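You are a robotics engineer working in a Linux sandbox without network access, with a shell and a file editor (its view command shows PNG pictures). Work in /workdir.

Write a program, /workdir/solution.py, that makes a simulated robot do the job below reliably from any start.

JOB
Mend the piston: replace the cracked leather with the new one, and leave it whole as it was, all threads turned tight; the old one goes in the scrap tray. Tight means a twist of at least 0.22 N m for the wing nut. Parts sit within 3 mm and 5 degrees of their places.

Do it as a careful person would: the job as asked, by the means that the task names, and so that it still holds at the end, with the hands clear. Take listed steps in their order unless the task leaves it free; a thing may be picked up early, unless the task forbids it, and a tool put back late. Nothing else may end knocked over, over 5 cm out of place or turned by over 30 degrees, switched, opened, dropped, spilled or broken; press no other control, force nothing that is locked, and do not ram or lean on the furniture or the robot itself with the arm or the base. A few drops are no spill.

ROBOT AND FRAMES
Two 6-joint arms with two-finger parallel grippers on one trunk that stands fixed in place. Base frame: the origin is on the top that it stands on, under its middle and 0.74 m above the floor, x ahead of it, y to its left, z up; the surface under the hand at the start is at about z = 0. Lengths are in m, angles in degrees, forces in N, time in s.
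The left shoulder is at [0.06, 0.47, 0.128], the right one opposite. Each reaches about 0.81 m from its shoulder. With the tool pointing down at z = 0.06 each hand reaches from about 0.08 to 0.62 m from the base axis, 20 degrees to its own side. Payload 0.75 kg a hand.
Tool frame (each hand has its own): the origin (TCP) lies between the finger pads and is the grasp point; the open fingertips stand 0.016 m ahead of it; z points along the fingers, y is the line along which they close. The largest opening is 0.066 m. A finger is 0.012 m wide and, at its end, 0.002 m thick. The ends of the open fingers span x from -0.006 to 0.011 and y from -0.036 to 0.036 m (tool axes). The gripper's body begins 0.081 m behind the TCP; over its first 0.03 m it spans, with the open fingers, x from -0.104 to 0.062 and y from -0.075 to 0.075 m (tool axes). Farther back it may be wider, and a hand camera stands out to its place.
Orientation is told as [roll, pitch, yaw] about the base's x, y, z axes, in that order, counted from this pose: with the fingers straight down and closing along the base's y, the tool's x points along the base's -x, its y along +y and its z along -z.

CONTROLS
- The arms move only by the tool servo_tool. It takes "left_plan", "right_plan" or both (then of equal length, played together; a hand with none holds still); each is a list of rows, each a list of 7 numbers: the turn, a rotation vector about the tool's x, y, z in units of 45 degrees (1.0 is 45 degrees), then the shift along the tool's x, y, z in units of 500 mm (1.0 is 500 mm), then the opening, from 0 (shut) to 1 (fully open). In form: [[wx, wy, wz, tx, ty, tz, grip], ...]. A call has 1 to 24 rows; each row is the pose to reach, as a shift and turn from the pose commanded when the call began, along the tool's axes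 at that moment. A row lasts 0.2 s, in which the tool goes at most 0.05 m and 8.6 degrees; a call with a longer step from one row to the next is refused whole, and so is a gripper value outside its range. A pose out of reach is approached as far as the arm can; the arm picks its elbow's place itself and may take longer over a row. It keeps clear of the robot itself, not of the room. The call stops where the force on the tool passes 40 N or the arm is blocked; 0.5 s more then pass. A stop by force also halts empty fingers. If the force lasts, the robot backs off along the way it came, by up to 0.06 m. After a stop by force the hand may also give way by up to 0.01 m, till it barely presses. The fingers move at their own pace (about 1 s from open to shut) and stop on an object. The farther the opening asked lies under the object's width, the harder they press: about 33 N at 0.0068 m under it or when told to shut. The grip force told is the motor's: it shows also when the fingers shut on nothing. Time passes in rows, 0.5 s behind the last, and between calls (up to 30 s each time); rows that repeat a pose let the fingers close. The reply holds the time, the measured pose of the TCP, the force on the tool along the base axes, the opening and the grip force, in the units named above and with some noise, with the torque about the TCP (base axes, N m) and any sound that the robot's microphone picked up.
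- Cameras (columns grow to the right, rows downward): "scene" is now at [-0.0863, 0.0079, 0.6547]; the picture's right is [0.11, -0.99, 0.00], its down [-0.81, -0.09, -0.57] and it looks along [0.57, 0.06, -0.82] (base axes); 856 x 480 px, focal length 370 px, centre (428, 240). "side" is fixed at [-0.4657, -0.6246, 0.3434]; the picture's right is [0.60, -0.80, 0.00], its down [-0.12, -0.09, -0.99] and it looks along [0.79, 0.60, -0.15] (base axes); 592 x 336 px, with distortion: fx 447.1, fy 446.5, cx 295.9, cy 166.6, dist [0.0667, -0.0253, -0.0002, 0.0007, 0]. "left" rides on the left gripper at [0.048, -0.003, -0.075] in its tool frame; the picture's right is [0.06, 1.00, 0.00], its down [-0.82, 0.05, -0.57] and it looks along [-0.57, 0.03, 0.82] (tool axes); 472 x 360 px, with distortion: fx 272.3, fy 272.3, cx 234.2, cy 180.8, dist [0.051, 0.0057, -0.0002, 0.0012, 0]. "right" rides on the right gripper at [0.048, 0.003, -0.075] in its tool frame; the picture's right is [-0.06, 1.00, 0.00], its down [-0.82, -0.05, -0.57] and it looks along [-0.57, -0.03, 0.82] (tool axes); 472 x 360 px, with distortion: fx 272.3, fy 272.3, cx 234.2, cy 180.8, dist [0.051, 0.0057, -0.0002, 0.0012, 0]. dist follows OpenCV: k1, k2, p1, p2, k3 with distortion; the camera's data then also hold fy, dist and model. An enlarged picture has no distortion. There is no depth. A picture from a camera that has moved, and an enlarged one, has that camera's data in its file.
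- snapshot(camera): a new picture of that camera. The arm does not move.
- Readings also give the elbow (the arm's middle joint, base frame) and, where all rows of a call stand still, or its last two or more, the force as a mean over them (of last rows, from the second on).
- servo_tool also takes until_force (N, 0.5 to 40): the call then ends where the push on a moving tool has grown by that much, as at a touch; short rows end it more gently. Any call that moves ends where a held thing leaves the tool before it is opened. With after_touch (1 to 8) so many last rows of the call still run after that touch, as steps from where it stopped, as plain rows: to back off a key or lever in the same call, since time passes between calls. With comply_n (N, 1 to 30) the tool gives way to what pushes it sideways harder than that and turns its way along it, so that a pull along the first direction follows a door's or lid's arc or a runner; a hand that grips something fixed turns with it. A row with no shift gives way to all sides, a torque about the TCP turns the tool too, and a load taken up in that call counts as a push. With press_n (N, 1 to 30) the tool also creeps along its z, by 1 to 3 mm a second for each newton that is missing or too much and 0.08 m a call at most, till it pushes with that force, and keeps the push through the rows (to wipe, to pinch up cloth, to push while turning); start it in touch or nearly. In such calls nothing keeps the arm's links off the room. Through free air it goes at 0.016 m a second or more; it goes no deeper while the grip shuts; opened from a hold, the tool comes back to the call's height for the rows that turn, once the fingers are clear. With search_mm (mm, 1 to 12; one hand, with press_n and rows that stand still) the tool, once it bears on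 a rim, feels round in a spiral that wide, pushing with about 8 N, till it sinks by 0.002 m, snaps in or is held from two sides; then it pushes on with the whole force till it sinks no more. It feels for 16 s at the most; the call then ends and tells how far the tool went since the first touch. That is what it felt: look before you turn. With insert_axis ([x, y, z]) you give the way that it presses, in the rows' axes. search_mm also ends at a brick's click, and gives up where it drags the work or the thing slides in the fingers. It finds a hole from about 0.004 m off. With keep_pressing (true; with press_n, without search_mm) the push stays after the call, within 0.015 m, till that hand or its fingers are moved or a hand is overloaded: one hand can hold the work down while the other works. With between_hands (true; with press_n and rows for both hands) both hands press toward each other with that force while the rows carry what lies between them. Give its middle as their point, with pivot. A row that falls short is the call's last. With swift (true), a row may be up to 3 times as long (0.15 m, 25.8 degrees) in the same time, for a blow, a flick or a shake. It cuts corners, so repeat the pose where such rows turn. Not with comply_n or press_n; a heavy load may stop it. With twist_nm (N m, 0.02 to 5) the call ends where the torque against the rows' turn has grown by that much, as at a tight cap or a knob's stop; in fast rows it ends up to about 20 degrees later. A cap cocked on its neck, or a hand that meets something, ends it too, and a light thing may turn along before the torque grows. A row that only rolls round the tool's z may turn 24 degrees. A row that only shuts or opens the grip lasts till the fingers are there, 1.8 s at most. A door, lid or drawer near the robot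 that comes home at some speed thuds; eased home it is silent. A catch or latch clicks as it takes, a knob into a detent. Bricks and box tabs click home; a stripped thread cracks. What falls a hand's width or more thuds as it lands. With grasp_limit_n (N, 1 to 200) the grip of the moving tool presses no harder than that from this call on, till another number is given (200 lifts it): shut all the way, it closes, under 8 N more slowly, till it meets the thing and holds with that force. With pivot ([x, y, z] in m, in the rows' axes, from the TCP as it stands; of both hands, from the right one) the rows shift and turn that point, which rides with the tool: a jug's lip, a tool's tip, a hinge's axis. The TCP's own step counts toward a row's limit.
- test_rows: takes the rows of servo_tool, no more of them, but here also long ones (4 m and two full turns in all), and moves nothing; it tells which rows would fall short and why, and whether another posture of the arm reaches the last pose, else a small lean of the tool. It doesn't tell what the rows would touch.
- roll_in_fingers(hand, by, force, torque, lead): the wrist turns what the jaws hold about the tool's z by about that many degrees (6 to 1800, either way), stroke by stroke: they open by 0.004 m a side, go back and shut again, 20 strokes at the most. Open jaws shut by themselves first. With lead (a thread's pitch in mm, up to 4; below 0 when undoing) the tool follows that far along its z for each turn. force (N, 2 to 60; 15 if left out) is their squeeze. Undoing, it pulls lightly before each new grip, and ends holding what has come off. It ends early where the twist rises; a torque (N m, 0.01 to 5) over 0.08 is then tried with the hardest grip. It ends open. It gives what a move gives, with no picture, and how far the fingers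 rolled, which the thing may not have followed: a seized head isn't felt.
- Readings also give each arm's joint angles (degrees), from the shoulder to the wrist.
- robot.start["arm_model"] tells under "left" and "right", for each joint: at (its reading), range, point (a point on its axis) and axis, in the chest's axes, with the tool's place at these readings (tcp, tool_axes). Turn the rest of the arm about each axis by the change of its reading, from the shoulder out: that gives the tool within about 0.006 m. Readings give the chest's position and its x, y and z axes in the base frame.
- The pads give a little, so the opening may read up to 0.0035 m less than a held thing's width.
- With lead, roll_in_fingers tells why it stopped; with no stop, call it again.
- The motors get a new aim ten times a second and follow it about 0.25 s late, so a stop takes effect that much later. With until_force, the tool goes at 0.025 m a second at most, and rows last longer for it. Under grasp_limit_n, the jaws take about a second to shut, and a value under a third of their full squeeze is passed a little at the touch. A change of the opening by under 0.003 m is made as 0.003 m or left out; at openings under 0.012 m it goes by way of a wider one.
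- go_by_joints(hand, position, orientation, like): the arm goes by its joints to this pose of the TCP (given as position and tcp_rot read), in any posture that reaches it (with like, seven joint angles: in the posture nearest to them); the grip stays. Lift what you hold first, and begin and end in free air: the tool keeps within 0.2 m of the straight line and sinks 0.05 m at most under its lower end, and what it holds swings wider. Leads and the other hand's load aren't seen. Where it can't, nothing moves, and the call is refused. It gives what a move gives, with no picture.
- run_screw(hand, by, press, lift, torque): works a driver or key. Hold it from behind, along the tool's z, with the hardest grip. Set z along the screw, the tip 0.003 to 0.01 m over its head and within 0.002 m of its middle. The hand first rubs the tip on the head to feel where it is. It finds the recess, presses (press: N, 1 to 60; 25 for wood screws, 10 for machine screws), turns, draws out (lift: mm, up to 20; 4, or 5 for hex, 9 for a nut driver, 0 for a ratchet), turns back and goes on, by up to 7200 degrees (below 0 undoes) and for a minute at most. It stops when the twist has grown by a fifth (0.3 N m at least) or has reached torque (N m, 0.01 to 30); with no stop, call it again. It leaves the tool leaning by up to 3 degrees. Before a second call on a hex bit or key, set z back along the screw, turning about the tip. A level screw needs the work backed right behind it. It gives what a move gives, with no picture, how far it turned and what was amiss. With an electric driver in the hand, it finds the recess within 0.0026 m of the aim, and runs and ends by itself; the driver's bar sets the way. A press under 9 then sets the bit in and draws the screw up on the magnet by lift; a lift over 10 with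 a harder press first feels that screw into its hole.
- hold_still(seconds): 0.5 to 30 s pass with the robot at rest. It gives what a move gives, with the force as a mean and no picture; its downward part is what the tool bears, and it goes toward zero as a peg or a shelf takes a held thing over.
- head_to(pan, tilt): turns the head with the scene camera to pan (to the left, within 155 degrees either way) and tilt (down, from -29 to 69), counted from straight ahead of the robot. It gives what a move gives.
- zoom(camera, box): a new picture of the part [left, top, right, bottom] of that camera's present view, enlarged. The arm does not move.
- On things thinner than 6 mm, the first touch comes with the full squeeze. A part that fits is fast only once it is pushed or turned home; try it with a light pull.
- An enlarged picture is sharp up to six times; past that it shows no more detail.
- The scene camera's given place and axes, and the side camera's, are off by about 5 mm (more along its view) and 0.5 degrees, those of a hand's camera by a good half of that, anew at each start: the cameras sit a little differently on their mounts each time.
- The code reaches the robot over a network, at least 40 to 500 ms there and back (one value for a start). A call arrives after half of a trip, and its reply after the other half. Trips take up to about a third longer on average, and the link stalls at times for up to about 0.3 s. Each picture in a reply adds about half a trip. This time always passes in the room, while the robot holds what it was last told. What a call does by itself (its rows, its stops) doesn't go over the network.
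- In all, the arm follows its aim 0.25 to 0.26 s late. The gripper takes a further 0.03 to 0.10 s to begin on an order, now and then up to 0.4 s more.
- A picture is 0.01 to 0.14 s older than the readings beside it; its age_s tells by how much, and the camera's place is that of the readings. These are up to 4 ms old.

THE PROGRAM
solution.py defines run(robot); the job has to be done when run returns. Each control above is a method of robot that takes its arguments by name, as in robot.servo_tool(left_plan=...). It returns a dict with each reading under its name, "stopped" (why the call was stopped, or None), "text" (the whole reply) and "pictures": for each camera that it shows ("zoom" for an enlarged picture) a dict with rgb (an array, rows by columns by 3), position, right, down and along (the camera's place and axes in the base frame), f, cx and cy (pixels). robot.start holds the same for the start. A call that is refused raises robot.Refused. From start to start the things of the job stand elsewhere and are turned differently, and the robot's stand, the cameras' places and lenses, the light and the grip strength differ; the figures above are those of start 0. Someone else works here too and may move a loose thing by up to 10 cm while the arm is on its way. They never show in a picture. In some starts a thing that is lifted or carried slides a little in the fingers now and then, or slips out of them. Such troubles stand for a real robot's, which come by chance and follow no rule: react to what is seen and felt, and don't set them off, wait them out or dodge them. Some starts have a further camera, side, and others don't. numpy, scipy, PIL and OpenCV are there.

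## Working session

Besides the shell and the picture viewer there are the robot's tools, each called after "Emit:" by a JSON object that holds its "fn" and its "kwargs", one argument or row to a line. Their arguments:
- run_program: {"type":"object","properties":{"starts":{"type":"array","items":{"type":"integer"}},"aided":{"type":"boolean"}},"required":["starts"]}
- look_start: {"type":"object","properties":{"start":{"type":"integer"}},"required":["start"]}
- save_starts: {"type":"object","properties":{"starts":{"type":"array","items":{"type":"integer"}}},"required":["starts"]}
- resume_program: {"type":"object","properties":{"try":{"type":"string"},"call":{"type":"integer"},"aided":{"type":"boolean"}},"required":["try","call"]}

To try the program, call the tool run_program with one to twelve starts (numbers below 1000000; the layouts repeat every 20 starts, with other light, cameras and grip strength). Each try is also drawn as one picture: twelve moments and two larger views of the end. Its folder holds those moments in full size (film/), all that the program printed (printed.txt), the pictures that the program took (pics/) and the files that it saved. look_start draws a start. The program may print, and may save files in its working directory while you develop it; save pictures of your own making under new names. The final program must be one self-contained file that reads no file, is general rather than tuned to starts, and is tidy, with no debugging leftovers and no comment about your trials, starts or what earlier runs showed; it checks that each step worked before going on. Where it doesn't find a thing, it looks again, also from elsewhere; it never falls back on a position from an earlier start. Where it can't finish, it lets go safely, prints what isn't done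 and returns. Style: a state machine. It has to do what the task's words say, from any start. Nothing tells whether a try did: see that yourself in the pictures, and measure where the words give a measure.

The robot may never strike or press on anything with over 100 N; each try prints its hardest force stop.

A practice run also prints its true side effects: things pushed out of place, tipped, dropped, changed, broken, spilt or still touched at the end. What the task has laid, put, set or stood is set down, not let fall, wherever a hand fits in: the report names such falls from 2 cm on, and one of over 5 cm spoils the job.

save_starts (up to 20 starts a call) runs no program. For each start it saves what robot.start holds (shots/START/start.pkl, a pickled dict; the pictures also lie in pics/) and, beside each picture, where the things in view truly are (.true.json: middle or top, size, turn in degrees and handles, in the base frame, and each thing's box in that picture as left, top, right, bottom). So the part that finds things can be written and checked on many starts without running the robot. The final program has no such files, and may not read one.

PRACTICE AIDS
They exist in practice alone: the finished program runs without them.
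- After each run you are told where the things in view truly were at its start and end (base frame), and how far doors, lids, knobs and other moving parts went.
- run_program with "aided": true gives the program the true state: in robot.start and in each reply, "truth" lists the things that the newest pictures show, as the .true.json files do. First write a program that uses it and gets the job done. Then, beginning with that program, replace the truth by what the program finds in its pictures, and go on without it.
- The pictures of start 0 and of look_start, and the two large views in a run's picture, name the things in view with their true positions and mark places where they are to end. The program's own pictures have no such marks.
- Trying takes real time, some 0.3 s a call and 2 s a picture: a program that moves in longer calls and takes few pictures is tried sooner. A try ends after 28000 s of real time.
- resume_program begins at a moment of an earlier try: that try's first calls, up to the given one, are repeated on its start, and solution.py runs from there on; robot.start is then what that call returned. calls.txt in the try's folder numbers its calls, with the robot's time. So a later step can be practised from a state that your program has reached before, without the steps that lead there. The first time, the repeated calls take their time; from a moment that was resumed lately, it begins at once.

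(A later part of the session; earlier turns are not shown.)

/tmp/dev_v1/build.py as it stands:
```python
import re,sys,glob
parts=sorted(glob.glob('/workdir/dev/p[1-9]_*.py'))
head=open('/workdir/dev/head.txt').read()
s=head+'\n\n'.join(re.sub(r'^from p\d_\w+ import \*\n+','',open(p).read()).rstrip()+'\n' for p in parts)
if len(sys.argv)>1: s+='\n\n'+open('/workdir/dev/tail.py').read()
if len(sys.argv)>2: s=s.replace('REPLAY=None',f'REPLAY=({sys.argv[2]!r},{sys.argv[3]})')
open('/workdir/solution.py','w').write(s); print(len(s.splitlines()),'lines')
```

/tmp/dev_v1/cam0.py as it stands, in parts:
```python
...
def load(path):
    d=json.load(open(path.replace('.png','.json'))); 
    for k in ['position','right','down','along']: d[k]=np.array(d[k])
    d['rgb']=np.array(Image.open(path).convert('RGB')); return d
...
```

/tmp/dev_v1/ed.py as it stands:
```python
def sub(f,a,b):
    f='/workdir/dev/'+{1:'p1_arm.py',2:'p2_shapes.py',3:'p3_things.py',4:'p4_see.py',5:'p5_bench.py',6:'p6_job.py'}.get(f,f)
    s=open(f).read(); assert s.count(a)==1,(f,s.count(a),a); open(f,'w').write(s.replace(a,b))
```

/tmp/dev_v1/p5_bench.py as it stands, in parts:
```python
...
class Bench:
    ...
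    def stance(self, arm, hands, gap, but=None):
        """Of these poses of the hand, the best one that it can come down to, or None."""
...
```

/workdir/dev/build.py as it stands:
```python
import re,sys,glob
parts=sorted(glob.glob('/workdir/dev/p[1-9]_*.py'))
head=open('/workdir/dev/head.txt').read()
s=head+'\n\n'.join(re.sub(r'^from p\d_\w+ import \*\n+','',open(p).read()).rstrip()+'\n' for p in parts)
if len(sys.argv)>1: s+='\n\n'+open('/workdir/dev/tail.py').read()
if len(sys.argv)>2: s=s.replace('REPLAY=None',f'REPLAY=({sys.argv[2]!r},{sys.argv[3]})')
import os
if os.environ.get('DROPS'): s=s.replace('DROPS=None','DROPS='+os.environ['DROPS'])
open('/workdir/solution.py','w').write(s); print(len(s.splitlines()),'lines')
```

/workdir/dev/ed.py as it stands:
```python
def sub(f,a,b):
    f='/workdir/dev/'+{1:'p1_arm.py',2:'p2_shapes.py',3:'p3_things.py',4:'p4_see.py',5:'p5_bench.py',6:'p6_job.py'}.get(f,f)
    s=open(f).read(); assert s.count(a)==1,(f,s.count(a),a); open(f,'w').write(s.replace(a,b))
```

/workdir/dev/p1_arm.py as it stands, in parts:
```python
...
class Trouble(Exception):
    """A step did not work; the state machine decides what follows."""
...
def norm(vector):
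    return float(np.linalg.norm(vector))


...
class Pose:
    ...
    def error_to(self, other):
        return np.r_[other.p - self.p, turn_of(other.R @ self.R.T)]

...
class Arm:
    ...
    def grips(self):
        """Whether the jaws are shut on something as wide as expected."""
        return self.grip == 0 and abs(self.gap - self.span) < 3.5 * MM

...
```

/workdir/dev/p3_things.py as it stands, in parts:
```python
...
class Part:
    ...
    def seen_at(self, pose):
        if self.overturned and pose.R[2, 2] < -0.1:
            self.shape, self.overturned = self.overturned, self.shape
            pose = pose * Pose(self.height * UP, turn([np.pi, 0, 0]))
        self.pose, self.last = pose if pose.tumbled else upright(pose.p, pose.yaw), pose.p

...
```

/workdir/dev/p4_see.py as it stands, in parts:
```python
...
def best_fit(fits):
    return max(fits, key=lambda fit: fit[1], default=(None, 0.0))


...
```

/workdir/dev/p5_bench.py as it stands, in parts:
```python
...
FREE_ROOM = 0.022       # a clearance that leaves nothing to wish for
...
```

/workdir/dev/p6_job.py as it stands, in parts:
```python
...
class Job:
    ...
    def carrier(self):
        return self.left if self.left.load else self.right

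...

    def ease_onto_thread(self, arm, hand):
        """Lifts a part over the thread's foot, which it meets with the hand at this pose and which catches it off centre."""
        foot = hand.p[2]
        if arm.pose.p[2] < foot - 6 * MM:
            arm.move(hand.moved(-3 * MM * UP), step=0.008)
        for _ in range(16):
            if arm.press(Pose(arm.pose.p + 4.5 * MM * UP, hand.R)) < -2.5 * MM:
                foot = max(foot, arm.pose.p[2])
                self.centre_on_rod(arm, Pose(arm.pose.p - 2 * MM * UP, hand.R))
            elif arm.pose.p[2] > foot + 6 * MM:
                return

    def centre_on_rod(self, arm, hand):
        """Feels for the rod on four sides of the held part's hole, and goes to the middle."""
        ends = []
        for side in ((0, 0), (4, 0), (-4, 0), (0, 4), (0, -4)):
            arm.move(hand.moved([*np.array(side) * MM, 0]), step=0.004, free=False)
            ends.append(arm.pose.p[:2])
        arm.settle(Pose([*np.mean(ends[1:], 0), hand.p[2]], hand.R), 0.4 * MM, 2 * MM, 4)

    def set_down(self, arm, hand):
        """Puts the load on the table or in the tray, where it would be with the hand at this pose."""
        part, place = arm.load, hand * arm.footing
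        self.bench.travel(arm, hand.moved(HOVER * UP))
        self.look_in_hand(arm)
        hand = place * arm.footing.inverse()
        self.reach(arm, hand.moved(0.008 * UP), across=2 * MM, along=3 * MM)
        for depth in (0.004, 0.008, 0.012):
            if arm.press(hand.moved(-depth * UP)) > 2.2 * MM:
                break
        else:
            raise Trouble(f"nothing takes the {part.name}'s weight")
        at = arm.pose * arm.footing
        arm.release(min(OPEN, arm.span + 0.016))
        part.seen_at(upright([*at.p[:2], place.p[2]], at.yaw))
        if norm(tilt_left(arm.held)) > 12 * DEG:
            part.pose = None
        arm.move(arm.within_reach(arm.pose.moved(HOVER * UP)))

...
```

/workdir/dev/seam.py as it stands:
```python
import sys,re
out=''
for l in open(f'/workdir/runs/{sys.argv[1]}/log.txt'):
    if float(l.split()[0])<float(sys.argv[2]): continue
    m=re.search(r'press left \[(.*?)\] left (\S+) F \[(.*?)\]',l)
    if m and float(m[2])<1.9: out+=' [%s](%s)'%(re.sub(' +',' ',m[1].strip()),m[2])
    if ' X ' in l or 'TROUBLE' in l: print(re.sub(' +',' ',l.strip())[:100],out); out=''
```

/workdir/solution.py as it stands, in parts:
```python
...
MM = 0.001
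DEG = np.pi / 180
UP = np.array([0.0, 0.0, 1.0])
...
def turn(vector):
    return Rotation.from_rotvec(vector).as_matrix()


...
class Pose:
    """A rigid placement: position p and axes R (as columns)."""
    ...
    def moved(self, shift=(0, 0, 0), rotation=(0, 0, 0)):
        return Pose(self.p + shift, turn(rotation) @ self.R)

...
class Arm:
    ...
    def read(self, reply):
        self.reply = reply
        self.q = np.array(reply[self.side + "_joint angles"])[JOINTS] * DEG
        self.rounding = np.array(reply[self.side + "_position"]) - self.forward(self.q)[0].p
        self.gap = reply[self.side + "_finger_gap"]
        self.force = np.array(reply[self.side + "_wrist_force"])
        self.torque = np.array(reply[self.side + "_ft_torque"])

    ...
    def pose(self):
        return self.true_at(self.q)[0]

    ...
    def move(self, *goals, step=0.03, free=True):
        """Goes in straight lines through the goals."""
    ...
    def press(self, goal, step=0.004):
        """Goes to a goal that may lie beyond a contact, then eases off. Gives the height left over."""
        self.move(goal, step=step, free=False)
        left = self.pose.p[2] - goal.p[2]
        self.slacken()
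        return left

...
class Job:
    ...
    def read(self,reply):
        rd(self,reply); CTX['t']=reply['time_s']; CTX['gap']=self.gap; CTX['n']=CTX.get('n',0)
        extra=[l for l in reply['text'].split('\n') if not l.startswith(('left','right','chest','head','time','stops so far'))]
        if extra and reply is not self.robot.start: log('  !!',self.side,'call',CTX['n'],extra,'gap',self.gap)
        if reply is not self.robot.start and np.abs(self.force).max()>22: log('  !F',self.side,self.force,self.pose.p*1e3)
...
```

```bash
cd /workdir/dev; python3 - <<'EOF'
import pickle,numpy as np
np.set_printoptions(precision=2,suppress=True,linewidth=200)
C=pickle.load(open('/workdir/runs/027_start0/calls.pkl','rb'))
for i,(n,k,r) in enumerate(C):
    if n=='servo_tool' and 404<r['time_s']<462:
        rows=np.array(k['left_plan']); print(i,round(r['time_s']),len(rows),'lead',rows[max(len(rows)-2,0),3:6]*500,'end',rows[-1,3:6]*500,'pos',np.array(r['left_position'])*1e3,'F',r['left_wrist_force'],np.array(r['left_joint angles'])[[0,1,3,4,5]])
EOF
```

```text
206 404 1 lead [-0.37  0.42  4.  ] end [-0.37  0.42  4.  ] pos [272.4  57.1 113.9] F [4.1, -8.5, 1.7] [62.3 23.5 79.2  1.1 78.1]
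207 406 3 lead [ 0.91  1.73 13.93] end [-0.05 -0.01  2.  ] pos [272.3  57.4 112.1] F [0.0, -1.4, -2.5] [62.3 23.5 79.5  1.2 77.7]
208 407 4 lead [-5.87 -0.49  6.44] end [-3.81 -0.1  -0.44] pos [272.7  57.1 112.9] F [-2.8, 1.9, -2.1] [62.2 23.8 78.9  1.3 78.4]
209 409 5 lead [ 9.12  0.62 -6.23] end [ 7.82 -0.46  0.48] pos [272.2  57.2 112.3] F [6.7, -11.4, 0.8] [62.4 23.2 79.9  0.8 77.2]
210 410 4 lead [-2.57  7.04 -7.01] end [-3.98  4.6  -0.33] pos [272.3  57.3 112.3] F [4.3, -11.9, -2.6] [62.3 23.  80.2  1.1 76.8]
211 412 6 lead [-0.77 -9.83  6.55] end [-0.54 -8.17 -0.41] pos [272.9  55.5 111.9] F [-2.9, 4.4, -3.2] [62.3 24.2 78.5  1.2 78.4]
212 414 4 lead [ 0.78  5.04 -6.01] end [0.18 3.5  0.79] pos [272.4  57.  111.1] F [0.1, -2.0, -1.5] [62.3 23.8 79.2  1.1 78. ]
213 415 4 lead [ -0.53  -1.09 -16.4 ] end [ 0.18  0.29 -4.3 ] pos [272.5  57.3 113.7] F [3.6, -9.2, -1.9] [62.3 23.7 78.9  1.1 78.4]
214 416 1 lead [-0.07 -0.04  2.14] end [-0.07 -0.04  2.14] pos [272.5  57.3 113.7] F [4.5, -5.3, 2.0] [62.3 23.6 78.9  1.1 78.4]
215 417 4 lead [ -0.51  -1.25 -17.42] end [ 0.14  0.04 -5.31] pos [272.3  57.  114.6] F [2.8, -5.2, -11.1] [62.3 23.7 78.8  1.1 78.6]
216 418 1 lead [0.02 0.18 4.81] end [0.02 0.18 4.81] pos [272.3  56.9 114.5] F [4.3, -9.2, -1.2] [62.3 23.7 78.8  1.1 78.6]
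217 420 4 lead [ 0.96  1.28 -4.79] end [-0.06 -0.01  2.02] pos [272.4  57.2 112.8] F [5.9, -10.6, 2.3] [62.3 23.5 79.3  1.1 77.9]
218 421 4 lead [-5.65 -0.76  5.99] end [-3.99 -0.08 -0.93] pos [273.1  56.9 112.3] F [-2.7, 1.2, -1.9] [62.1 23.9 78.8  1.5 78.4]
219 423 5 lead [ 9.48  0.31 -6.27] end [ 8.18 -0.78  0.48] pos [272.1  57.2 112.4] F [7.0, -11.4, 1.7] [62.4 23.4 79.6  0.9 77.6]
220 424 4 lead [-3.12  6.08 -6.56] end [-3.84  4.6   0.16] pos [272.1  57.5 112.4] F [1.7, -6.1, -7.4] [62.3 22.9 80.4  1.1 76.7]
221 426 7 lead [-0.89 -9.39  6.72] end [-0.67 -7.75 -0.26] pos [272.1  55.2 112.6] F [-1.0, 0.2, -1.7] [62.5 24.1 78.6  1.1 78.5]
222 428 4 lead [ 1.22  5.38 -5.92] end [0.93 3.64 0.91] pos [272.3  56.9 111.4] F [5.1, -11.2, 1.6] [62.3 23.8 79.3  1.1 77.9]
223 429 4 lead [ -1.    -1.26 -16.28] end [-0.26  0.18 -3.94] pos [272.3  57.3 114.4] F [2.7, -5.5, -2.2] [62.3 23.4 79.2  1.1 78.1]
224 430 1 lead [0.05 0.1  0.73] end [0.05 0.1  0.73] pos [272.3  57.3 114.3] F [2.9, -7.1, 2.4] [62.3 23.4 79.2  1.1 78.1]
225 431 4 lead [ -0.59  -1.35 -16.84] end [ 0.12  0.03 -4.51] pos [272.   57.3 115.3] F [1.1, -3.5, -11.2] [62.4 23.4 79.   1.  78.4]
226 432 1 lead [ 0.36 -0.19  3.5 ] end [ 0.36 -0.19  3.5 ] pos [271.9  57.2 115.2] F [3.5, -6.9, 0.8] [62.4 23.4 79.   1.  78.4]
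227 434 3 lead [ 0.67  1.92 14.22] end [-0.05 -0.02  2.  ] pos [271.9  57.1 113.9] F [2.0, -5.6, -0.3] [62.4 23.5 79.2  1.1 78.1]
228 435 4 lead [-5.41 -0.52  7.38] end [-3.75  0.21  0.38] pos [272.7  57.  112.5] F [-4.1, 4.8, -5.2] [62.2 23.9 78.8  1.3 78.5]
229 437 5 lead [ 9.08  0.62 -6.73] end [ 7.76 -0.52  0.09] pos [271.8  57.2 112.5] F [9.9, -13.3, 2.0] [62.5 23.2 79.9  0.8 77.3]
230 438 4 lead [-1.97  7.   -6.8 ] end [-3.47  4.47 -0.02] pos [271.9  57.4 112.6] F [6.3, -14.5, -1.3] [62.4 23.1 80.1  1.1 77. ]
231 440 6 lead [ -0.89 -10.03   7.07] end [-0.62 -8.36 -0.01] pos [271.5  55.5 112.8] F [-3.1, 4.2, -3.1] [62.5 24.  78.6  1.  78.5]
232 441 4 lead [ 0.41  5.43 -6.96] end [-0.34  3.94 -0.04] pos [272.1  57.  113.1] F [2.9, -6.6, 1.3] [62.4 23.5 79.3  1.  77.9]
233 443 4 lead [ -0.74  -1.15 -16.76] end [ 0.25  0.03 -4.55] pos [272.1  57.2 115.5] F [1.0, -5.0, -8.1] [62.4 23.5 78.9  1.1 78.6]
234 444 1 lead [0.55 0.28 2.48] end [0.55 0.28 2.48] pos [272.1  57.2 115.4] F [1.4, -3.4, -4.2] [62.4 23.5 78.9  1.1 78.5]
235 445 4 lead [ -0.69  -1.52 -16.7 ] end [-0.06 -0.24 -4.51] pos [272.1  57.2 115.5] F [1.0, -1.9, -11.4] [62.4 23.5 78.8  1.1 78.6]
236 446 1 lead [-0.17 -0.12  3.98] end [-0.17 -0.12  3.98] pos [272.1  57.1 115.4] F [4.2, -6.2, -0.1] [62.4 23.5 78.9  1.1 78.6]
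237 447 4 lead [ 1.22  1.65 -4.34] end [0.19 0.36 2.54] pos [271.9  57.2 113.1] F [0.8, -3.6, -0.6] [62.4 23.4 79.4  1.2 77.8]
238 449 5 lead [-6.24 -0.71  6.27] end [-4.16 -0.31 -0.74] pos [273.3  56.5 113.4] F [-0.6, -2.0, -0.4] [62.2 23.9 78.6  1.2 78.6]
239 451 5 lead [ 8.91  1.14 -6.22] end [7.6  0.03 0.6 ] pos [271.8  57.2 112.8] F [8.4, -13.2, 2.2] [62.5 23.2 79.8  0.8 77.3]
240 452 3 lead [-2.32  6.4  -6.96] end [-3.78  3.93 -0.15] pos [271.9  57.3 112.9] F [6.0, -13.6, -1.5] [62.4 23.1 80.   1.1 77.2]
241 454 6 lead [-0.45 -9.33  7.1 ] end [-0.22 -7.68  0.03] pos [271.3  56.  112.7] F [-3.2, 7.2, -4.9] [62.5 24.  78.5  1.1 78.7]
242 455 4 lead [ 0.12  5.01 -7.4 ] end [-0.2   3.25 -0.47] pos [271.9  57.3 114.5] F [1.6, -2.8, 0.0] [62.4 23.4 79.2  1.1 78.1]
243 456 3 lead [-1.18 -1.87  7.71] end [ 0.06 -0.28  0.78] pos [271.9  57.3 114.7] F [-2.1, 3.1, -5.5] [62.4 23.4 79.2  1.1 78.1]
244 458 3 lead [-1.45 -1.87  7.74] end [-0.18 -0.24  0.7 ] pos [272.3  57.2 112.5] F [-1.9, 2.6, -4.2] [62.4 23.7 79.   1.  78.3]
245 459 3 lead [  0.36  -0.62 -10.35] end [ 0.15  0.25 -0.83] pos [272.1  57.1 112.8] F [0.9, -2.9, -0.5] [62.4 23.7 79.   1.1 78.3]
246 460 4 lead [ -0.51  -1.11 -16.19] end [ 0.13  0.18 -4.03] pos [272.1  57.  115.6] F [-2.4, 2.9, -9.0] [62.4 23.5 78.8  1.1 78.6]
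247 461 1 lead [-0.01  0.05  1.84] end [-0.01  0.05  1.84] pos [272.1  57.  115.5] F [3.3, -7.4, -0.4] [62.4 23.5 78.9  1.1 78.6]
```

```bash
cd /workdir/dev; python3 - <<'EOF'
s=open('p6_job.py').read(); a=s.index('    def centre_on_rod'); b=s.index('    def set_down')
s=s[:a]+'''    def centre_on_rod(self, arm, hand):
        """Feels on which side the held part has play on the rod, and takes up a good half of it."""
        plays = []
        for side in ((0, 0), (4, 0), (0, 4), (-4, 0), (0, -4)):
            arm.move(hand.moved([*np.array(side) * MM, 0]), step=0.004, free=False)
            plays.append((arm.pose.p - hand.p) * [1, 1, 0])
        arm.move(hand.moved(0.6 * max(plays, key=norm)), free=False)

'''+s[b:]
open('p6_job.py','w').write(s)
EOF
DROPS="{'wing nut':1,'p':1}" python3 build.py d 020_start0 155; cat exp_seam.py >> /workdir/solution.py
```

```text
1943 lines
```

Emit:
{"fn": "resume_program", "kwargs": {
  "try": "020_start0",
  "call": 155,
  "aided": true
}}

```text
start 0: the program ran to its end; ended at 980 s after 474 calls; force stops 0; side effects: piston leather old is still touched; picture: runs/028_start0/film.png
truly, at the start (base frame, m): new leather middle [0.258, 0.278, 0.009], turned 70.0 degrees; brass spreader middle [0.27, 0.05, 0.079], turned -90.0 degrees; iron valve weight middle [0.27, 0.05, 0.099], turned -90.0 degrees; wing nut middle [0.27, 0.05, 0.12], turned -90.0 degrees; cracked leather middle [0.27, 0.05, 0.071], turned -90.0 degrees; scrap tray top [0.255, -0.112, 0.004], turned -103.0 degrees; piston leaflet middle [0.566, -0.022, 0.133], turned -99.0 degrees; scrap tray middle [0.255, -0.112, 0.013], turned -103.0 degrees
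truly, at the end (base frame, m): new leather middle [0.258, 0.278, 0.009], turned 70.0 degrees; brass spreader middle [0.143, 0.082, 0.013], turned -163.0 degrees; iron valve weight middle [0.34, 0.179, 0.007], turned -136.0 degrees; wing nut middle [0.21, 0.153, 0.014], turned -38.0 degrees; cracked leather middle [0.27, 0.051, 0.071], turned -88.0 degrees; scrap tray top [0.255, -0.112, 0.004], turned -103.0 degrees; scrap tray middle [0.255, -0.112, 0.013], turned -103.0 degrees; piston leaflet middle [0.566, -0.022, 0.133], turned -99.0 degrees
Trouble: the wing nut has left the left hand
```

```bash
cd /workdir/runs; d=$(ls -d 028*); python3 ../dev/seam.py $d 300
```

```text
359 X [0. 0. 0.] end [-0.4 0.1 45.9] slide 3 [0.269, 0.051, 0.116] 1 0.0547  [278. 48.3 89.6](-0.5) [277.4 48.4 90.6](-3.4) [277.2 48.1 97.](-2.3)
402 X [0. 3. 0.] end [-0.1 1.1 53.8] slide 1 [0.27, 0.051, 0.124] 1 0.0546  [277.3 48.2 89.7](-0.4) [277.2 48.3 90.1](-4.1) [276.5 48.5 90.6](-3.0)
421 X [ 0. -3. 0.] end [ 0.3 0.4 47. ] slide -0 [0.27, 0.051, 0.118] 1 0.0547  [277.8 47.1 91.5](0.5) [278. 47.9 97.1](1.0)
441 X [3. 0. 0.] end [ 1.4 -1.1 49.3] slide 0 [0.271, 0.049, 0.12] 0 0.0547  [278.5 46.7 91.1](-0.4) [278.3 46.6 95.](-0.5) [278.5 46.6 99.5](-0.2)
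462 X [-3. 0. 0.] end [-0.4 0.6 48. ] slide -0 [0.27, 0.051, 0.119] 0 0.0547  [277.6 46.2 90.9](-0.0) [277.8 46.3 95.1](-0.4) [276.9 47.3 98.6](-1.1)
604 X [3. 3. 0.] end [ 0.2 0.7 48.2] slide 1 [0.27, 0.051, 0.118] 1 0.0547  [277.4 48.1 90.9](0.1) [277.3 48.5 91.3](-4.0) [277.2 48.5 91.2](-2.8) [277.1 48.5 91.1](-2.6) [277.3 48.3 91.3](-2.5) [277.3 48.2 91.2](-1.8) [277.2 48.3 91.5](-4.2) [277.2 48.2 91.1](-3.3) [277.3 48.4 91.4](-2.8) [277.1 48.3 91.3](-2.5) [277.1 48.3 91.3](-3.1) [277.2 48.5 91.1](-2.9) [277.3 48.3 91.4](-2.4) [276.9 48.4 94.6](-1.3) [277.1 48.3 98.7](-0.4)
689 X [-3. 3. 0.] end [-1.5 0.7 50.2] slide 1 [0.269, 0.051, 0.12] 1 0.0546  [276.3 48.3 89.7](-0.9) [275.6 48.4 90.9](-3.1) [275.5 48.6 90.9](-2.5) [275.5 48.5 91.1](-2.8) [275.5 48.5 91.](-3.3) [275.5 48.5 90.9](-3.0) [275.3 48.2 96.5](1.0) [275.3 48.3 101.](0.1)
709 X [-3. -3. 0.] end [-0.3 0.2 50.3] slide -1 [0.269, 0.051, 0.122] 1 0.0547  [276.8 47.5 91.2](0.2) [276.9 47.3 94.9](-0.8) [277.1 47.9 99.3](0.0)
730 X [ 3. -3. 0.] end [ 0.9 -1.5 46.8] slide -0 [0.271, 0.049, 0.118] 0 0.0547  [277.6 46.2 88.](-1.3) [277.5 46.6 91.9](-0.6) [277.7 46.5 95.9](-0.6)
773 X [0. 3. 0.] end [-0.4 0.3 49.7] slide 1 [0.271, 0.05, 0.12] 1 0.0546  [276.9 48.1 90.6](-1.4) [276.7 48.5 91.5](-3.6) [277. 48.6 91.6](-3.0) [277.5 46.9 94.7](0.7) [277.5 48.2 99.8](0.5)
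925 X [0. 4. 0.] end [-1.3 1.4 30.4] slide 2 [0.27, 0.051, 0.099] 2 0.0542  [277.7 48.1 89.9](-1.2) [277.6 48.3 90.7](-3.3) [277.8 48.2 91.1](-2.6) [278. 48.5 90.9](-2.5) [278. 48.3 91.1](-2.8) [277.7 48.2 91.2](-2.8) [277.8 48.4 91.2](-2.6) [277.6 48.3 91.](-2.5) [277.5 48.5 91.3](-4.2) [277.5 48.3 91.4](-2.4) [277.5 48.3 91.2](-4.3) [277.5 48.4 90.6](-2.2) [277.5 48.5 91.6](-3.5) [277.4 48.5 91.3](-2.6) [277.4 48.5 90.7](-2.2) [277.7 48.4 91.5](-3.7)
949 X [-4. 2. 0.] end [-0.5 0.2 50.6] slide -0 [0.269, 0.051, 0.122] 1 0.0541  [276.9 48.1 90.6](-0.4) [277. 48.1 95.2](-0.4) [276.7 48.1 101.3](1.5)
970 X [-4. 0. 0.] end [ 0.1 0.3 50.3] slide 0 [0.269, 0.051, 0.121] 0 0.0542  [277.1 48.2 89.2](-0.9) [276.9 48.1 94.6](0.8) [276.8 48.2 100.2](1.3)
```

```bash
cd /workdir/dev; python3 - <<'EOF'
import pickle,numpy as np
np.set_printoptions(precision=1,suppress=True,linewidth=200)
C=pickle.load(open('/workdir/runs/028_start0/calls.pkl','rb'))
for i,(n,k,r) in enumerate(C):
    if n=='servo_tool' and 790<r['time_s']<828:
        rows=np.array(k['left_plan']); print(i,len(rows),'lead',rows[max(len(rows)-2,0),3:6]*500,rows[max(len(rows)-2,0),:3]*45,'end',rows[-1,3:6]*500,'pos',np.array(r['left_position'])*1e3,r['left_tcp_rot'][:2],'F',r['left_wrist_force'])
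EOF
```

```text
490 4 lead [ -0.3  -1.  -15.8] [ 1.2 -0.8  0. ] end [ 0.2  0.1 -4. ] pos [272.1  57.3 114.8] [-0.3, 1.3] F [4.8, -8.6, -3.6]
491 1 lead [-0.   0.1  3.5] [-0.1  0.1  0. ] end [-0.   0.1  3.5] pos [272.1  57.2 114.4] [-0.3, 1.2] F [5.7, -10.4, 2.3]
492 3 lead [0.7 1.2 4.7] [-0.1  0.1 -0. ] end [-0.   0.1  2.5] pos [272.6  57.3 113.8] [-0.3, 1.2] F [0.2, -2.6, -0.5]
493 4 lead [-5.  -0.3  6.4] [-0.7  0.5  0. ] end [-3.6  0.  -1. ] pos [272.9  57.  112.9] [-0.3, 1.4] F [-0.1, -2.6, -0.7]
494 5 lead [ 3.9  5.7 -6.5] [ 0.7 -0.6 -0.2] end [4.2 4.  0.8] pos [272.1  57.6 112.7] [-1.1, 0.9] F [3.5, -12.3, -2.1]
495 4 lead [ 2.6 -5.3  7.4] [-0.9  0.4  0. ] end [ 3.  -4.3 -0. ] pos [271.8  57.4 113. ] [-0.6, 0.9] F [5.9, -10.1, 0.4]
496 6 lead [-3.8 -5.4  6.7] [-0.7  0.6 -0. ] end [-4.2 -3.8 -0.9] pos [272.2  55.5 112.2] [-0.1, 1.4] F [-2.3, 2.5, -2.9]
497 3 lead [ 0.4  4.3 -7. ] [ 0.8 -0.5  0. ] end [0.3 2.9 0.5] pos [272.7  57.1 113.1] [-0.4, 1.4] F [2.0, -5.0, -0.3]
498 4 lead [ -0.6  -0.3 -16.9] [ 1.1 -0.9  0.1] end [-0.4  1.  -5. ] pos [272.3  57.2 115. ] [-0.3, 1.4] F [1.7, -6.6, -6.6]
499 1 lead [0.2 0.3 2.7] [-0.   0.1 -0. ] end [0.2 0.3 2.7] pos [272.3  57.1 114.9] [-0.4, 1.4] F [4.1, -8.8, 1.6]
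500 3 lead [1.  1.  4.7] [-0.3 -0.1  0. ] end [-0.   0.1  2.5] pos [272.3  57.3 113.3] [-0.4, 1.2] F [-0.6, -2.2, -2.6]
501 4 lead [-5.7  0.1  7.3] [-0.7  0.5 -0. ] end [-4.3  0.4 -0.2] pos [272.8  56.9 112.2] [-0.3, 1.5] F [-1.9, -1.9, -1.7]
502 5 lead [ 4.2  5.2 -7.3] [ 0.7 -0.6 -0.2] end [4.5 3.5 0.1] pos [272.2  57.7 112.3] [-1.0, 1.1] F [7.8, -17.8, 4.0]
503 4 lead [ 3.2 -5.6  7.5] [-0.9  0.4  0. ] end [ 3.6 -4.6  0. ] pos [271.7  57.4 112.7] [-0.5, 0.9] F [2.9, -4.8, -3.4]
504 5 lead [-3.6 -4.9  7. ] [-0.7  0.6  0.2] end [-4.  -3.3 -0.5] pos [272.   55.1 111.7] [-0.1, 1.4] F [2.6, -7.0, 0.3]
505 3 lead [ 0.4  4.2 -7.2] [ 0.8 -0.5  0. ] end [0.3 2.8 0.3] pos [272.7  57.  112.8] [-0.2, 1.3] F [3.3, -8.0, 1.6]
506 4 lead [ -1.2  -0.2 -16.9] [ 1.2 -0.8  0.2] end [-0.7  0.9 -5. ] pos [272.4  57.3 114.8] [-0.2, 1.4] F [0.6, -4.3, -7.6]
507 1 lead [0.7 0.5 3.2] [-0.2  0.3 -0.1] end [0.7 0.5 3.2] pos [272.5  57.3 114.7] [-0.2, 1.4] F [5.2, -8.6, 1.9]
508 4 lead [ 0.3  0.8 -5.4] [ 1.  -0.8  0.2] end [-0.5 -0.1  2. ] pos [272.5  57.3 112.6] [-0.4, 1.3] F [4.9, -9.5, 1.7]
509 4 lead [-5.4  0.3  7. ] [-0.8  0.4  0. ] end [-3.6  0.4 -0.5] pos [272.8  57.2 112.9] [-0.5, 1.6] F [-1.8, -2.5, -0.4]
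510 5 lead [ 3.9  4.9 -6.7] [ 0.7 -0.6 -0.2] end [4.2 3.2 0.6] pos [272.3  57.7 113.1] [-1.1, 1.1] F [4.7, -13.1, 0.2]
511 4 lead [ 3.3 -4.8  7.3] [-0.9  0.4  0. ] end [ 3.7 -3.8 -0.1] pos [271.8  57.6 113.5] [-0.8, 0.7] F [2.0, -1.3, -4.4]
512 6 lead [-3.9 -5.5  7.2] [-0.7  0.6  0.2] end [-4.3 -3.9 -0.4] pos [272.5  55.3 111.2] [0.1, 1.4] F [-2.0, 3.8, -2.6]
513 4 lead [ 0.7  4.  -7.3] [ 0.8 -0.4 -0. ] end [0.2 2.9 0.2] pos [272.8  57.1 113.3] [-0.1, 1.4] F [1.4, -4.9, 0.7]
514 4 lead [ -1.   -0.4 -17.4] [ 1.2 -0.8  0.2] end [-0.5  0.7 -5.6] pos [272.5  57.1 115. ] [-0.1, 1.4] F [-2.2, 2.2, -9.8]
515 1 lead [0.2 0.4 3.5] [-0.2  0.2 -0.1] end [0.2 0.4 3.5] pos [272.5  57.1 114.9] [-0.1, 1.4] F [2.9, -9.1, 2.0]
516 4 lead [ 0.8  0.9 -5.4] [ 1.  -0.7  0.2] end [-0.1 -0.   2. ] pos [272.5  57.4 113.4] [-0.4, 1.2] F [-0.9, -2.6, -1.5]
```

```bash
cd /workdir/dev; python3 - <<'EOF'
s=open('p6_job.py').read(); a=s.index('    def ease_onto_thread'); b=s.index('    def set_down')
s=s[:a]+'''    def ease_onto_thread(self, arm, hand):
        """Lifts a part over the thread's foot, which it meets with the hand at this pose.

        The foot catches a part that is off centre. The hand then feels round for a side with play, and goes that way.
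        """
        foot, side = hand.p[2], np.array([1.0, 0, 0])
        if arm.pose.p[2] < foot - 6 * MM:
            arm.move(hand.moved(-3 * MM * UP), step=0.008)
        for _ in range(16):
            if arm.press(Pose(arm.pose.p + 4.5 * MM * UP, hand.R)) < -2.2 * MM:
                foot, below = max(foot, arm.pose.p[2]), Pose(arm.pose.p - 2 * MM * UP, hand.R)
                for size in np.arange(2, 5, 0.25) * MM:
                    side = turn(137 * DEG * UP) @ side
                    arm.move(below.moved(size * side), free=False)
                    if (arm.pose.p - below.p) @ side > 0.9 * MM:
                        break
            elif arm.pose.p[2] > foot + 6 * MM:
                return

'''+s[b:]
open('p6_job.py','w').write(s)
EOF
DROPS="{'wing nut':1,'p':1}" python3 build.py d 020_start0 155; cat exp_seam.py >> /workdir/solution.py
```

```text
1942 lines
```

Emit:
{"fn": "resume_program", "kwargs": {
  "try": "020_start0",
  "call": 155,
  "aided": true
}}

```text
start 0: the program ran to its end; ended at 757 s after 320 calls; force stops 0; side effects: piston leather old is still touched; picture: runs/029_start0/film.png
truly, at the start (base frame, m): new leather middle [0.258, 0.278, 0.009], turned 70.0 degrees; brass spreader middle [0.27, 0.05, 0.079], turned -90.0 degrees; iron valve weight middle [0.27, 0.05, 0.099], turned -90.0 degrees; wing nut middle [0.27, 0.05, 0.12], turned -90.0 degrees; cracked leather middle [0.27, 0.05, 0.071], turned -90.0 degrees; scrap tray top [0.255, -0.112, 0.004], turned -103.0 degrees; piston leaflet middle [0.566, -0.022, 0.133], turned -99.0 degrees; scrap tray middle [0.255, -0.112, 0.013], turned -103.0 degrees
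truly, at the end (base frame, m): new leather middle [0.258, 0.278, 0.009], turned 70.0 degrees; brass spreader middle [0.143, 0.082, 0.013], turned -163.0 degrees; iron valve weight middle [0.34, 0.179, 0.007], turned -136.0 degrees; wing nut middle [0.21, 0.153, 0.014], turned -38.0 degrees; cracked leather middle [0.27, 0.051, 0.071], turned -89.0 degrees; scrap tray top [0.255, -0.112, 0.004], turned -103.0 degrees; scrap tray middle [0.255, -0.112, 0.013], turned -103.0 degrees; piston leaflet middle [0.566, -0.022, 0.133], turned -99.0 degrees
Trouble: the wing nut has left the left hand
```

```bash
cd /workdir/runs; d=$(ls -d 029*); python3 ../dev/seam.py $d 300
```

```text
357 X [0. 0. 0.] end [ 0.2 0.3 46.7] slide 3 [0.27, 0.051, 0.117] 1 0.0547  [278. 48.3 89.6](-0.5) [277.4 48.4 90.6](-3.4) [278.6 48. 92.2](-0.1) [278.2 48.3 97.1](0.4)
428 X [0. 3. 0.] end [ 0.1 0.8 47.6] slide -0 [0.27, 0.051, 0.119] 1 0.0547  [277. 48.5 90.2](-0.9) [277. 48.4 90.3](-4.2) [277.1 48.5 90.2](-2.9) [277.6 48.4 90.4](-2.5) [276.9 48.4 90.2](-2.7) [277.3 48.3 93.8](0.4) [277.1 48.1 97.6](-0.8)
449 X [ 0. -3. 0.] end [ 0.6 -0.7 50.5] slide -1 [0.27, 0.05, 0.122] 0 0.0549  [278.4 46.3 92.](-0.4) [278.1 46.6 96.8](0.0) [278.3 47. 101.2](-0.1)
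470 X [3. 0. 0.] end [ 1. -0.8 50.3] slide 0 [0.271, 0.05, 0.121] 0 0.0549  [278.9 47.2 91.1](0.7) [278.9 47.4 95.5](-0.2) [279.1 47. 100.](-0.1)
495 X [-3. 0. 0.] end [ 0.2 0.5 50.3] slide 0 [0.27, 0.051, 0.121] 1 0.0547  [278.2 48.2 90.1](-0.3) [278.1 48.5 90.6](-4.0) [278.1 47.7 95.2](1.8) [278.4 47.6 100.8](1.2)
522 X [3. 3. 0.] end [ 1.3 -0.1 51.4] slide 1 [0.271, 0.05, 0.121] 1 0.0547  [278. 48.2 89.7](0.1) [278.1 48.5 91.1](-3.1) [278.9 47.6 95.9](1.3) [278.9 47.8 101.6](1.1)
566 X [-3. 3. 0.] end [-0.4 0.4 50.7] slide 1 [0.269, 0.051, 0.121] 1 0.0546  [276.4 48.2 87.9](-1.1) [276.1 48.5 88.6](-3.8) [276.1 48.2 99.3](0.8)
591 X [-3. -3. 0.] end [-0.4 -0.7 49.9] slide -0 [0.269, 0.05, 0.121] 1 0.0546  [276.7 47. 96.2](-1.1) [277.1 46.5 100.6](-0.2)
613 X [ 3. -3. 0.] end [ 1.5 -1.7 47.8] slide -0 [0.271, 0.049, 0.119] 0 0.0547  [279. 46.1 89.7](0.0) [279.2 46.5 93.4](-0.8) [279.1 46.4 97.9](0.1)
655 X [0. 3. 0.] end [ 0.4 0.9 46.5] slide -0 [0.27, 0.051, 0.118] 0 0.0546  [277.3 48.3 90.2](-1.9) [277.3 48.4 90.2](-4.4) [277.4 48.3 90.3](-1.5) [277.4 48.3 90.6](-4.2) [278.1 47.4 92.7](-0.7) [277.8 48. 97.2](0.1)
696 X [0. 4. 0.] end [ 0.8 0.9 47.9] slide -0 [0.27, 0.051, 0.119] 1 0.0547  [278. 48.2 90.8](-1.9) [278.2 48.2 90.6](-4.2) [278.9 47.9 93.9](0.9) [278.9 47.9 100.](1.7)
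720 X [-4. 2. 0.] end [-1.2 0.7 51.7] slide 1 [0.269, 0.051, 0.122] 1 0.0546  [276.9 48.2 89.2](-0.7) [276.6 48.1 93.8](0.2)
745 X [-4. 0. 0.] end [-0.9 0.6 45.6] slide 1 [0.269, 0.051, 0.116] 1 0.0544  [277.7 48.1 91.](-1.0) [277.6 48.2 91.3](-4.2)
```

```bash
cd /workdir/dev; cat > _e.py <<'EOF'
from ed import sub
sub(6,'''        arm.span, part.last = span, arm.pose.p
        if not arm.grips():
            raise Trouble(f"the fingers have not got the {part.name}")''','''        arm.span, part.last = arm.gap, arm.pose.p
        if abs(arm.gap - span) > max(3.5 * MM, 0.12 * span):
            raise Trouble(f"the fingers have not got the {part.name}")''')
sub(5,'''((0, 180), 2 * part.radius, 0.012)''','''((0, 180), 0.053, 0.012)''')
sub(5,'''        self.piston = self.tray = self.leaflet = None
''','''        self.piston = self.tray = self.leaflet = None
        self.mishaps = []       # the hands' poses when something went wrong
''')
sub(5,'''                stance.merit = min(clear, FREE_ROOM) - 0.0015 * roll ** 2 - stance.cost
''','''                errors = [hand.error_to(pose) for pose in self.mishaps]
                failures = sum(norm(error[:3]) < 0.07 and norm(error[3:]) < 8 * DEG for error in errors)
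                stance.merit = min(clear, FREE_ROOM) - 0.0015 * roll ** 2 - stance.cost - 0.003 * failures ** 2
''')
sub(6,'''        """Gets both hands free and clear of things; a part that is still held stays in the hand."""
        for arm in self.arms:
            if arm.load:
''','''        """Gets both hands free and clear of things; a part that is still held stays in the hand."""
        bench = self.bench
        if bench.piston and bench.stack and not self.carrier().load and norm((self.left.pose.p - bench.piston.p)[:2]) < 0.03:
            bench.stack.pop().last = bench.piston.p       # the survey will tell whether it is still there
        for arm in self.arms:
            bench.mishaps.append(arm.pose)
            if arm.load:
''')
sub(6,'''        if fits:
            part.seen_at(best_fit(fits)[0])
        return bool(fits)
''','''        if fits:
            self.bench.enter(part, best_fit(fits)[0])
        return bool(fits)
''')
sub(5,'''    def in_tray(self, pose):''','''    def enter(self, part, pose):
        """Notes where a lost part has turned up, which may be on the rod."""
        part.seen_at(pose)
        if not part.pose.tumbled and norm((part.pose.p - self.piston.p)[:2]) < 0.008 and all(part.seat > under.seat for under in self.stack):
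            part.pose = None
            self.stack.append(part)

    def in_tray(self, pose):''')
EOF
python3 _e.py; DROPS="{'wing nut':2,'weight':1,'spreader':1,'cracked leather':1,'new leather':1,'p':.5}" python3 build.py d
```

```text
1956 lines
```

Emit:
{"fn": "run_program", "kwargs": {
  "starts": [5,6,7,8,9,10],
  "aided": true
}}

```text
start 5: the program ran to its end; ended at 717 s after 354 calls; force stops 0; side effects: none; picture: runs/030_start5/film.png
truly, at the start (base frame, m): new leather middle [0.407, 0.064, 0.009], turned 50.0 degrees; brass spreader middle [0.32, 0.0, 0.079], turned -90.0 degrees; iron valve weight middle [0.32, 0.0, 0.099], turned -90.0 degrees; wing nut middle [0.32, 0.0, 0.12], turned -90.0 degrees; cracked leather middle [0.32, 0.0, 0.071], turned -90.0 degrees; scrap tray top [0.417, -0.264, 0.004], turned -79.0 degrees; scrap tray middle [0.417, -0.264, 0.013], turned -79.0 degrees; piston leaflet middle [0.628, 0.121, 0.133], turned -100.0 degrees
truly, at the end (base frame, m): new leather middle [0.407, 0.064, 0.009], turned 50.0 degrees; brass spreader middle [0.257, 0.015, 0.016], turned -91.0 degrees; iron valve weight middle [0.388, 0.136, 0.007], turned 86.0 degrees; wing nut middle [0.318, 0.15, 0.014], turned -75.0 degrees; cracked leather middle [0.32, -0.001, 0.071], turned -90.0 degrees; scrap tray top [0.417, -0.264, 0.004], turned -79.0 degrees; scrap tray middle [0.417, -0.264, 0.013], turned -79.0 degrees
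Trouble: the weight has left the left hand
Trouble: the spreader has left the left hand
Trouble: no hand can get at the spreader
Trouble: no hand can get at the spreader
Trouble: no hand can get at the spreader
Trouble: no hand can get at the spreader
Trouble: no hand can get at the spreader
Trouble: no hand can get at the spreader
Trouble: no hand can get at the spreader
Trouble: no hand can get at the spreader
Trouble: no hand can get at the spreader
Trouble: no hand can get at the spreader
Trouble: no hand can get at the spreader
Trouble: no hand can get at the spreader
Trouble: no hand can get at the spreader
Trouble: no hand can get at the spreader
Trouble: no hand can get at the spreader
Trouble: no hand can get at the spreader
Trouble: no hand can get at the spreader
Trouble: no hand can get at the spreader
Trouble: no hand can get at the spreader
Not done: the new leather is not on the piston; the spreader is not on the piston; the weight is not on the piston; the wing nut is not on the piston; the cracked leather is not in the tray; the wing nut is not tight

start 6: the program ran to its end; ended at 1139 s after 544 calls; force stops 0; side effects: none; picture: runs/030_start6/film.png
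truly, at the start (base frame, m): new leather middle [0.116, 0.306, 0.009], turned 133.0 degrees; brass spreader middle [0.17, 0.15, 0.079], turned -90.0 degrees; iron valve weight middle [0.17, 0.15, 0.099], turned -90.0 degrees; wing nut middle [0.17, 0.15, 0.12], turned -90.0 degrees; cracked leather middle [0.17, 0.15, 0.071], turned -90.0 degrees; scrap tray top [0.164, -0.12, 0.004], turned -116.0 degrees; piston leaflet middle [0.444, 0.212, 0.133], turned -87.0 degrees
truly, at the end (base frame, m): new leather middle [0.17, 0.151, 0.071], turned -157.0 degrees; brass spreader middle [0.17, 0.149, 0.079], turned 67.0 degrees; iron valve weight middle [0.169, 0.151, 0.099], turned -80.0 degrees; wing nut middle [0.17, 0.15, 0.12], turned 176.0 degrees; cracked leather middle [0.164, -0.117, 0.013], turned -129.0 degrees; scrap tray top [0.164, -0.12, 0.004], turned -116.0 degrees; piston leaflet middle [0.444, 0.212, 0.133], turned -87.0 degrees; scrap tray middle [0.164, -0.12, 0.013], turned -116.0 degrees
Trouble: the wing nut has left the left hand
Trouble: the wing nut has left the left hand
Trouble: the weight has left the left hand
Trouble: the cracked leather has left the left hand
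Trouble: the new leather has left the left hand
Trouble: the spreader has left the left hand
The piston is mended.

start 7: the program ran to its end; ended at 807 s after 453 calls; force stops 0; side effects: none; picture: runs/030_start7/film.png
truly, at the start (base frame, m): new leather middle [0.203, 0.2, 0.009], turned 34.0 degrees; brass spreader middle [0.22, 0.0, 0.079], turned -90.0 degrees; iron valve weight middle [0.22, 0.0, 0.099], turned -90.0 degrees; wing nut middle [0.22, 0.0, 0.12], turned -90.0 degrees; cracked leather middle [0.22, 0.0, 0.071], turned -90.0 degrees; scrap tray top [0.232, -0.163, 0.004], turned -100.0 degrees; scrap tray middle [0.232, -0.163, 0.013], turned -100.0 degrees; piston leaflet middle [0.489, 0.084, 0.133], turned -82.0 degrees
truly, at the end (base frame, m): new leather middle [0.22, -0.001, 0.071], turned 80.0 degrees; brass spreader middle [0.219, 0.0, 0.079], turned -100.0 degrees; iron valve weight middle [0.219, -0.001, 0.099], turned 38.0 degrees; wing nut middle [0.22, 0.0, 0.12], turned -2.0 degrees; cracked leather middle [0.232, -0.159, 0.013], turned 107.0 degrees; scrap tray top [0.232, -0.163, 0.004], turned -100.0 degrees; scrap tray middle [0.232, -0.163, 0.013], turned -100.0 degrees
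Trouble: the cracked leather has left the left hand
Trouble: the weight has left the left hand
The piston is mended.

start 8: the program ran to its end; ended at 879 s after 490 calls; force stops 0; side effects: none; picture: runs/030_start8/film.png
truly, at the start (base frame, m): new leather middle [0.243, 0.327, 0.009], turned 32.0 degrees; brass spreader middle [0.27, 0.15, 0.079], turned -90.0 degrees; iron valve weight middle [0.27, 0.15, 0.099], turned -90.0 degrees; wing nut middle [0.27, 0.15, 0.12], turned -90.0 degrees; cracked leather middle [0.27, 0.15, 0.071], turned -90.0 degrees; scrap tray top [0.222, -0.161, 0.004], turned -51.0 degrees
truly, at the end (base frame, m): new leather middle [0.271, 0.15, 0.071], turned 83.0 degrees; brass spreader middle [0.489, 0.079, 0.013], turned -80.0 degrees; iron valve weight middle [0.337, 0.281, 0.007], turned -137.0 degrees; wing nut middle [0.129, 0.166, 0.014], turned 90.0 degrees; cracked leather middle [0.222, -0.162, 0.013], turned 159.0 degrees; scrap tray top [0.222, -0.161, 0.004], turned -51.0 degrees; scrap tray middle [0.222, -0.161, 0.013], turned -51.0 degrees
Trouble: the wing nut has left the left hand
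Trouble: the weight has left the left hand
Trouble: the spreader has left the left hand
Trouble: no hand can get at the spreader
Trouble: no hand can get at the spreader
Trouble: no hand can get at the spreader
Trouble: no hand can get at the spreader
Trouble: no hand can get at the spreader
Trouble: no hand can get at the spreader
Trouble: no hand can get at the spreader
Trouble: no hand can get at the spreader
Trouble: no hand can get at the spreader
Trouble: no hand can get at the spreader
Trouble: no hand can get at the spreader
Trouble: no hand can get at the spreader
Trouble: no hand can get at the spreader
Trouble: no hand can get at the spreader
Trouble: no hand can get at the spreader
Trouble: no hand can get at the spreader
Trouble: no hand can get at the spreader
Trouble: no hand can get at the spreader
Not done: the spreader is not on the piston; the weight is not on the piston; the wing nut is not on the piston; the wing nut is not tight

start 9: the program ran to its end; ended at 1187 s after 554 calls; force stops 0; side effects: none; picture: runs/030_start9/film.png
truly, at the start (base frame, m): new leather middle [0.379, 0.026, 0.009], turned 1.0 degrees; brass spreader middle [0.27, 0.0, 0.079], turned -90.0 degrees; iron valve weight middle [0.27, 0.0, 0.099], turned -90.0 degrees; wing nut middle [0.27, 0.0, 0.12], turned -90.0 degrees; cracked leather middle [0.27, 0.0, 0.071], turned -90.0 degrees; scrap tray top [0.339, -0.283, 0.004], turned -105.0 degrees; scrap tray middle [0.339, -0.283, 0.013], turned -105.0 degrees; piston leaflet middle [0.567, 0.114, 0.133], turned -79.0 degrees
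truly, at the end (base frame, m): new leather middle [0.27, 0.0, 0.071], turned -21.0 degrees; brass spreader middle [0.269, 0.0, 0.079], turned 139.0 degrees; iron valve weight middle [0.27, -0.001, 0.099], turned -89.0 degrees; wing nut middle [0.27, 0.0, 0.12], turned 161.0 degrees; cracked leather middle [0.339, -0.283, 0.013], turned 105.0 degrees; scrap tray top [0.339, -0.283, 0.004], turned -105.0 degrees; scrap tray middle [0.339, -0.283, 0.013], turned -105.0 degrees
Trouble: the wing nut has left the left hand
Trouble: the weight has left the left hand
Trouble: the weight is not where it was
Trouble: no hand can get at the weight
Trouble: the weight does not keep still
Trouble: no hand can get at the weight
Trouble: the spreader has left the left hand
The piston is mended.

start 10: the program ran to its end; ended at 938 s after 399 calls; force stops 0; side effects: none; picture: runs/030_start10/film.png
truly, at the start (base frame, m): new leather middle [0.244, 0.221, 0.009], turned 107.0 degrees; brass spreader middle [0.27, 0.1, 0.079], turned -90.0 degrees; iron valve weight middle [0.27, 0.1, 0.099], turned -90.0 degrees; wing nut middle [0.27, 0.1, 0.12], turned -90.0 degrees; cracked leather middle [0.27, 0.1, 0.071], turned -90.0 degrees; scrap tray top [0.237, -0.2, 0.004], turned -118.0 degrees; piston leaflet middle [0.551, 0.136, 0.133], turned -80.0 degrees; scrap tray middle [0.237, -0.2, 0.013], turned -118.0 degrees
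truly, at the end (base frame, m): new leather middle [0.454, 0.102, 0.026], turned 174.0 degrees; brass spreader middle [0.288, 0.315, 0.013], turned -120.0 degrees; iron valve weight middle [0.154, 0.063, 0.007], turned -165.0 degrees; wing nut middle [0.138, 0.17, 0.014], turned -90.0 degrees; cracked leather middle [0.239, -0.199, 0.013], turned 7.0 degrees; scrap tray top [0.237, -0.2, 0.004], turned -118.0 degrees; scrap tray middle [0.237, -0.2, 0.013], turned -118.0 degrees; piston leaflet middle [0.551, 0.136, 0.133], turned -80.0 degrees
Trouble: the cracked leather has left the left hand
Trouble: the cracked leather is not where it was
Trouble: the new leather has left the left hand
Trouble: no hand can get at the new leather
Trouble: no hand can get at the new leather
Trouble: no hand can get at the new leather
Trouble: no hand can get at the new leather
Trouble: no hand can get at the new leather
Trouble: no hand can get at the new leather
Trouble: no hand can get at the new leather
Trouble: no hand can get at the new leather
Trouble: no hand can get at the new leather
Trouble: no hand can get at the new leather
Trouble: no hand can get at the new leather
Trouble: no hand can get at the new leather
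Trouble: no hand can get at the new leather
Trouble: no hand can get at the new leather
Trouble: no hand can get at the new leather
Trouble: no hand can get at the new leather
Trouble: no hand can get at the new leather
Trouble: no hand can get at the new leather
Not done: the new leather is not on the piston; the spreader is not on the piston; the weight is not on the piston; the wing nut is not on the piston; the wing nut is not tight
```

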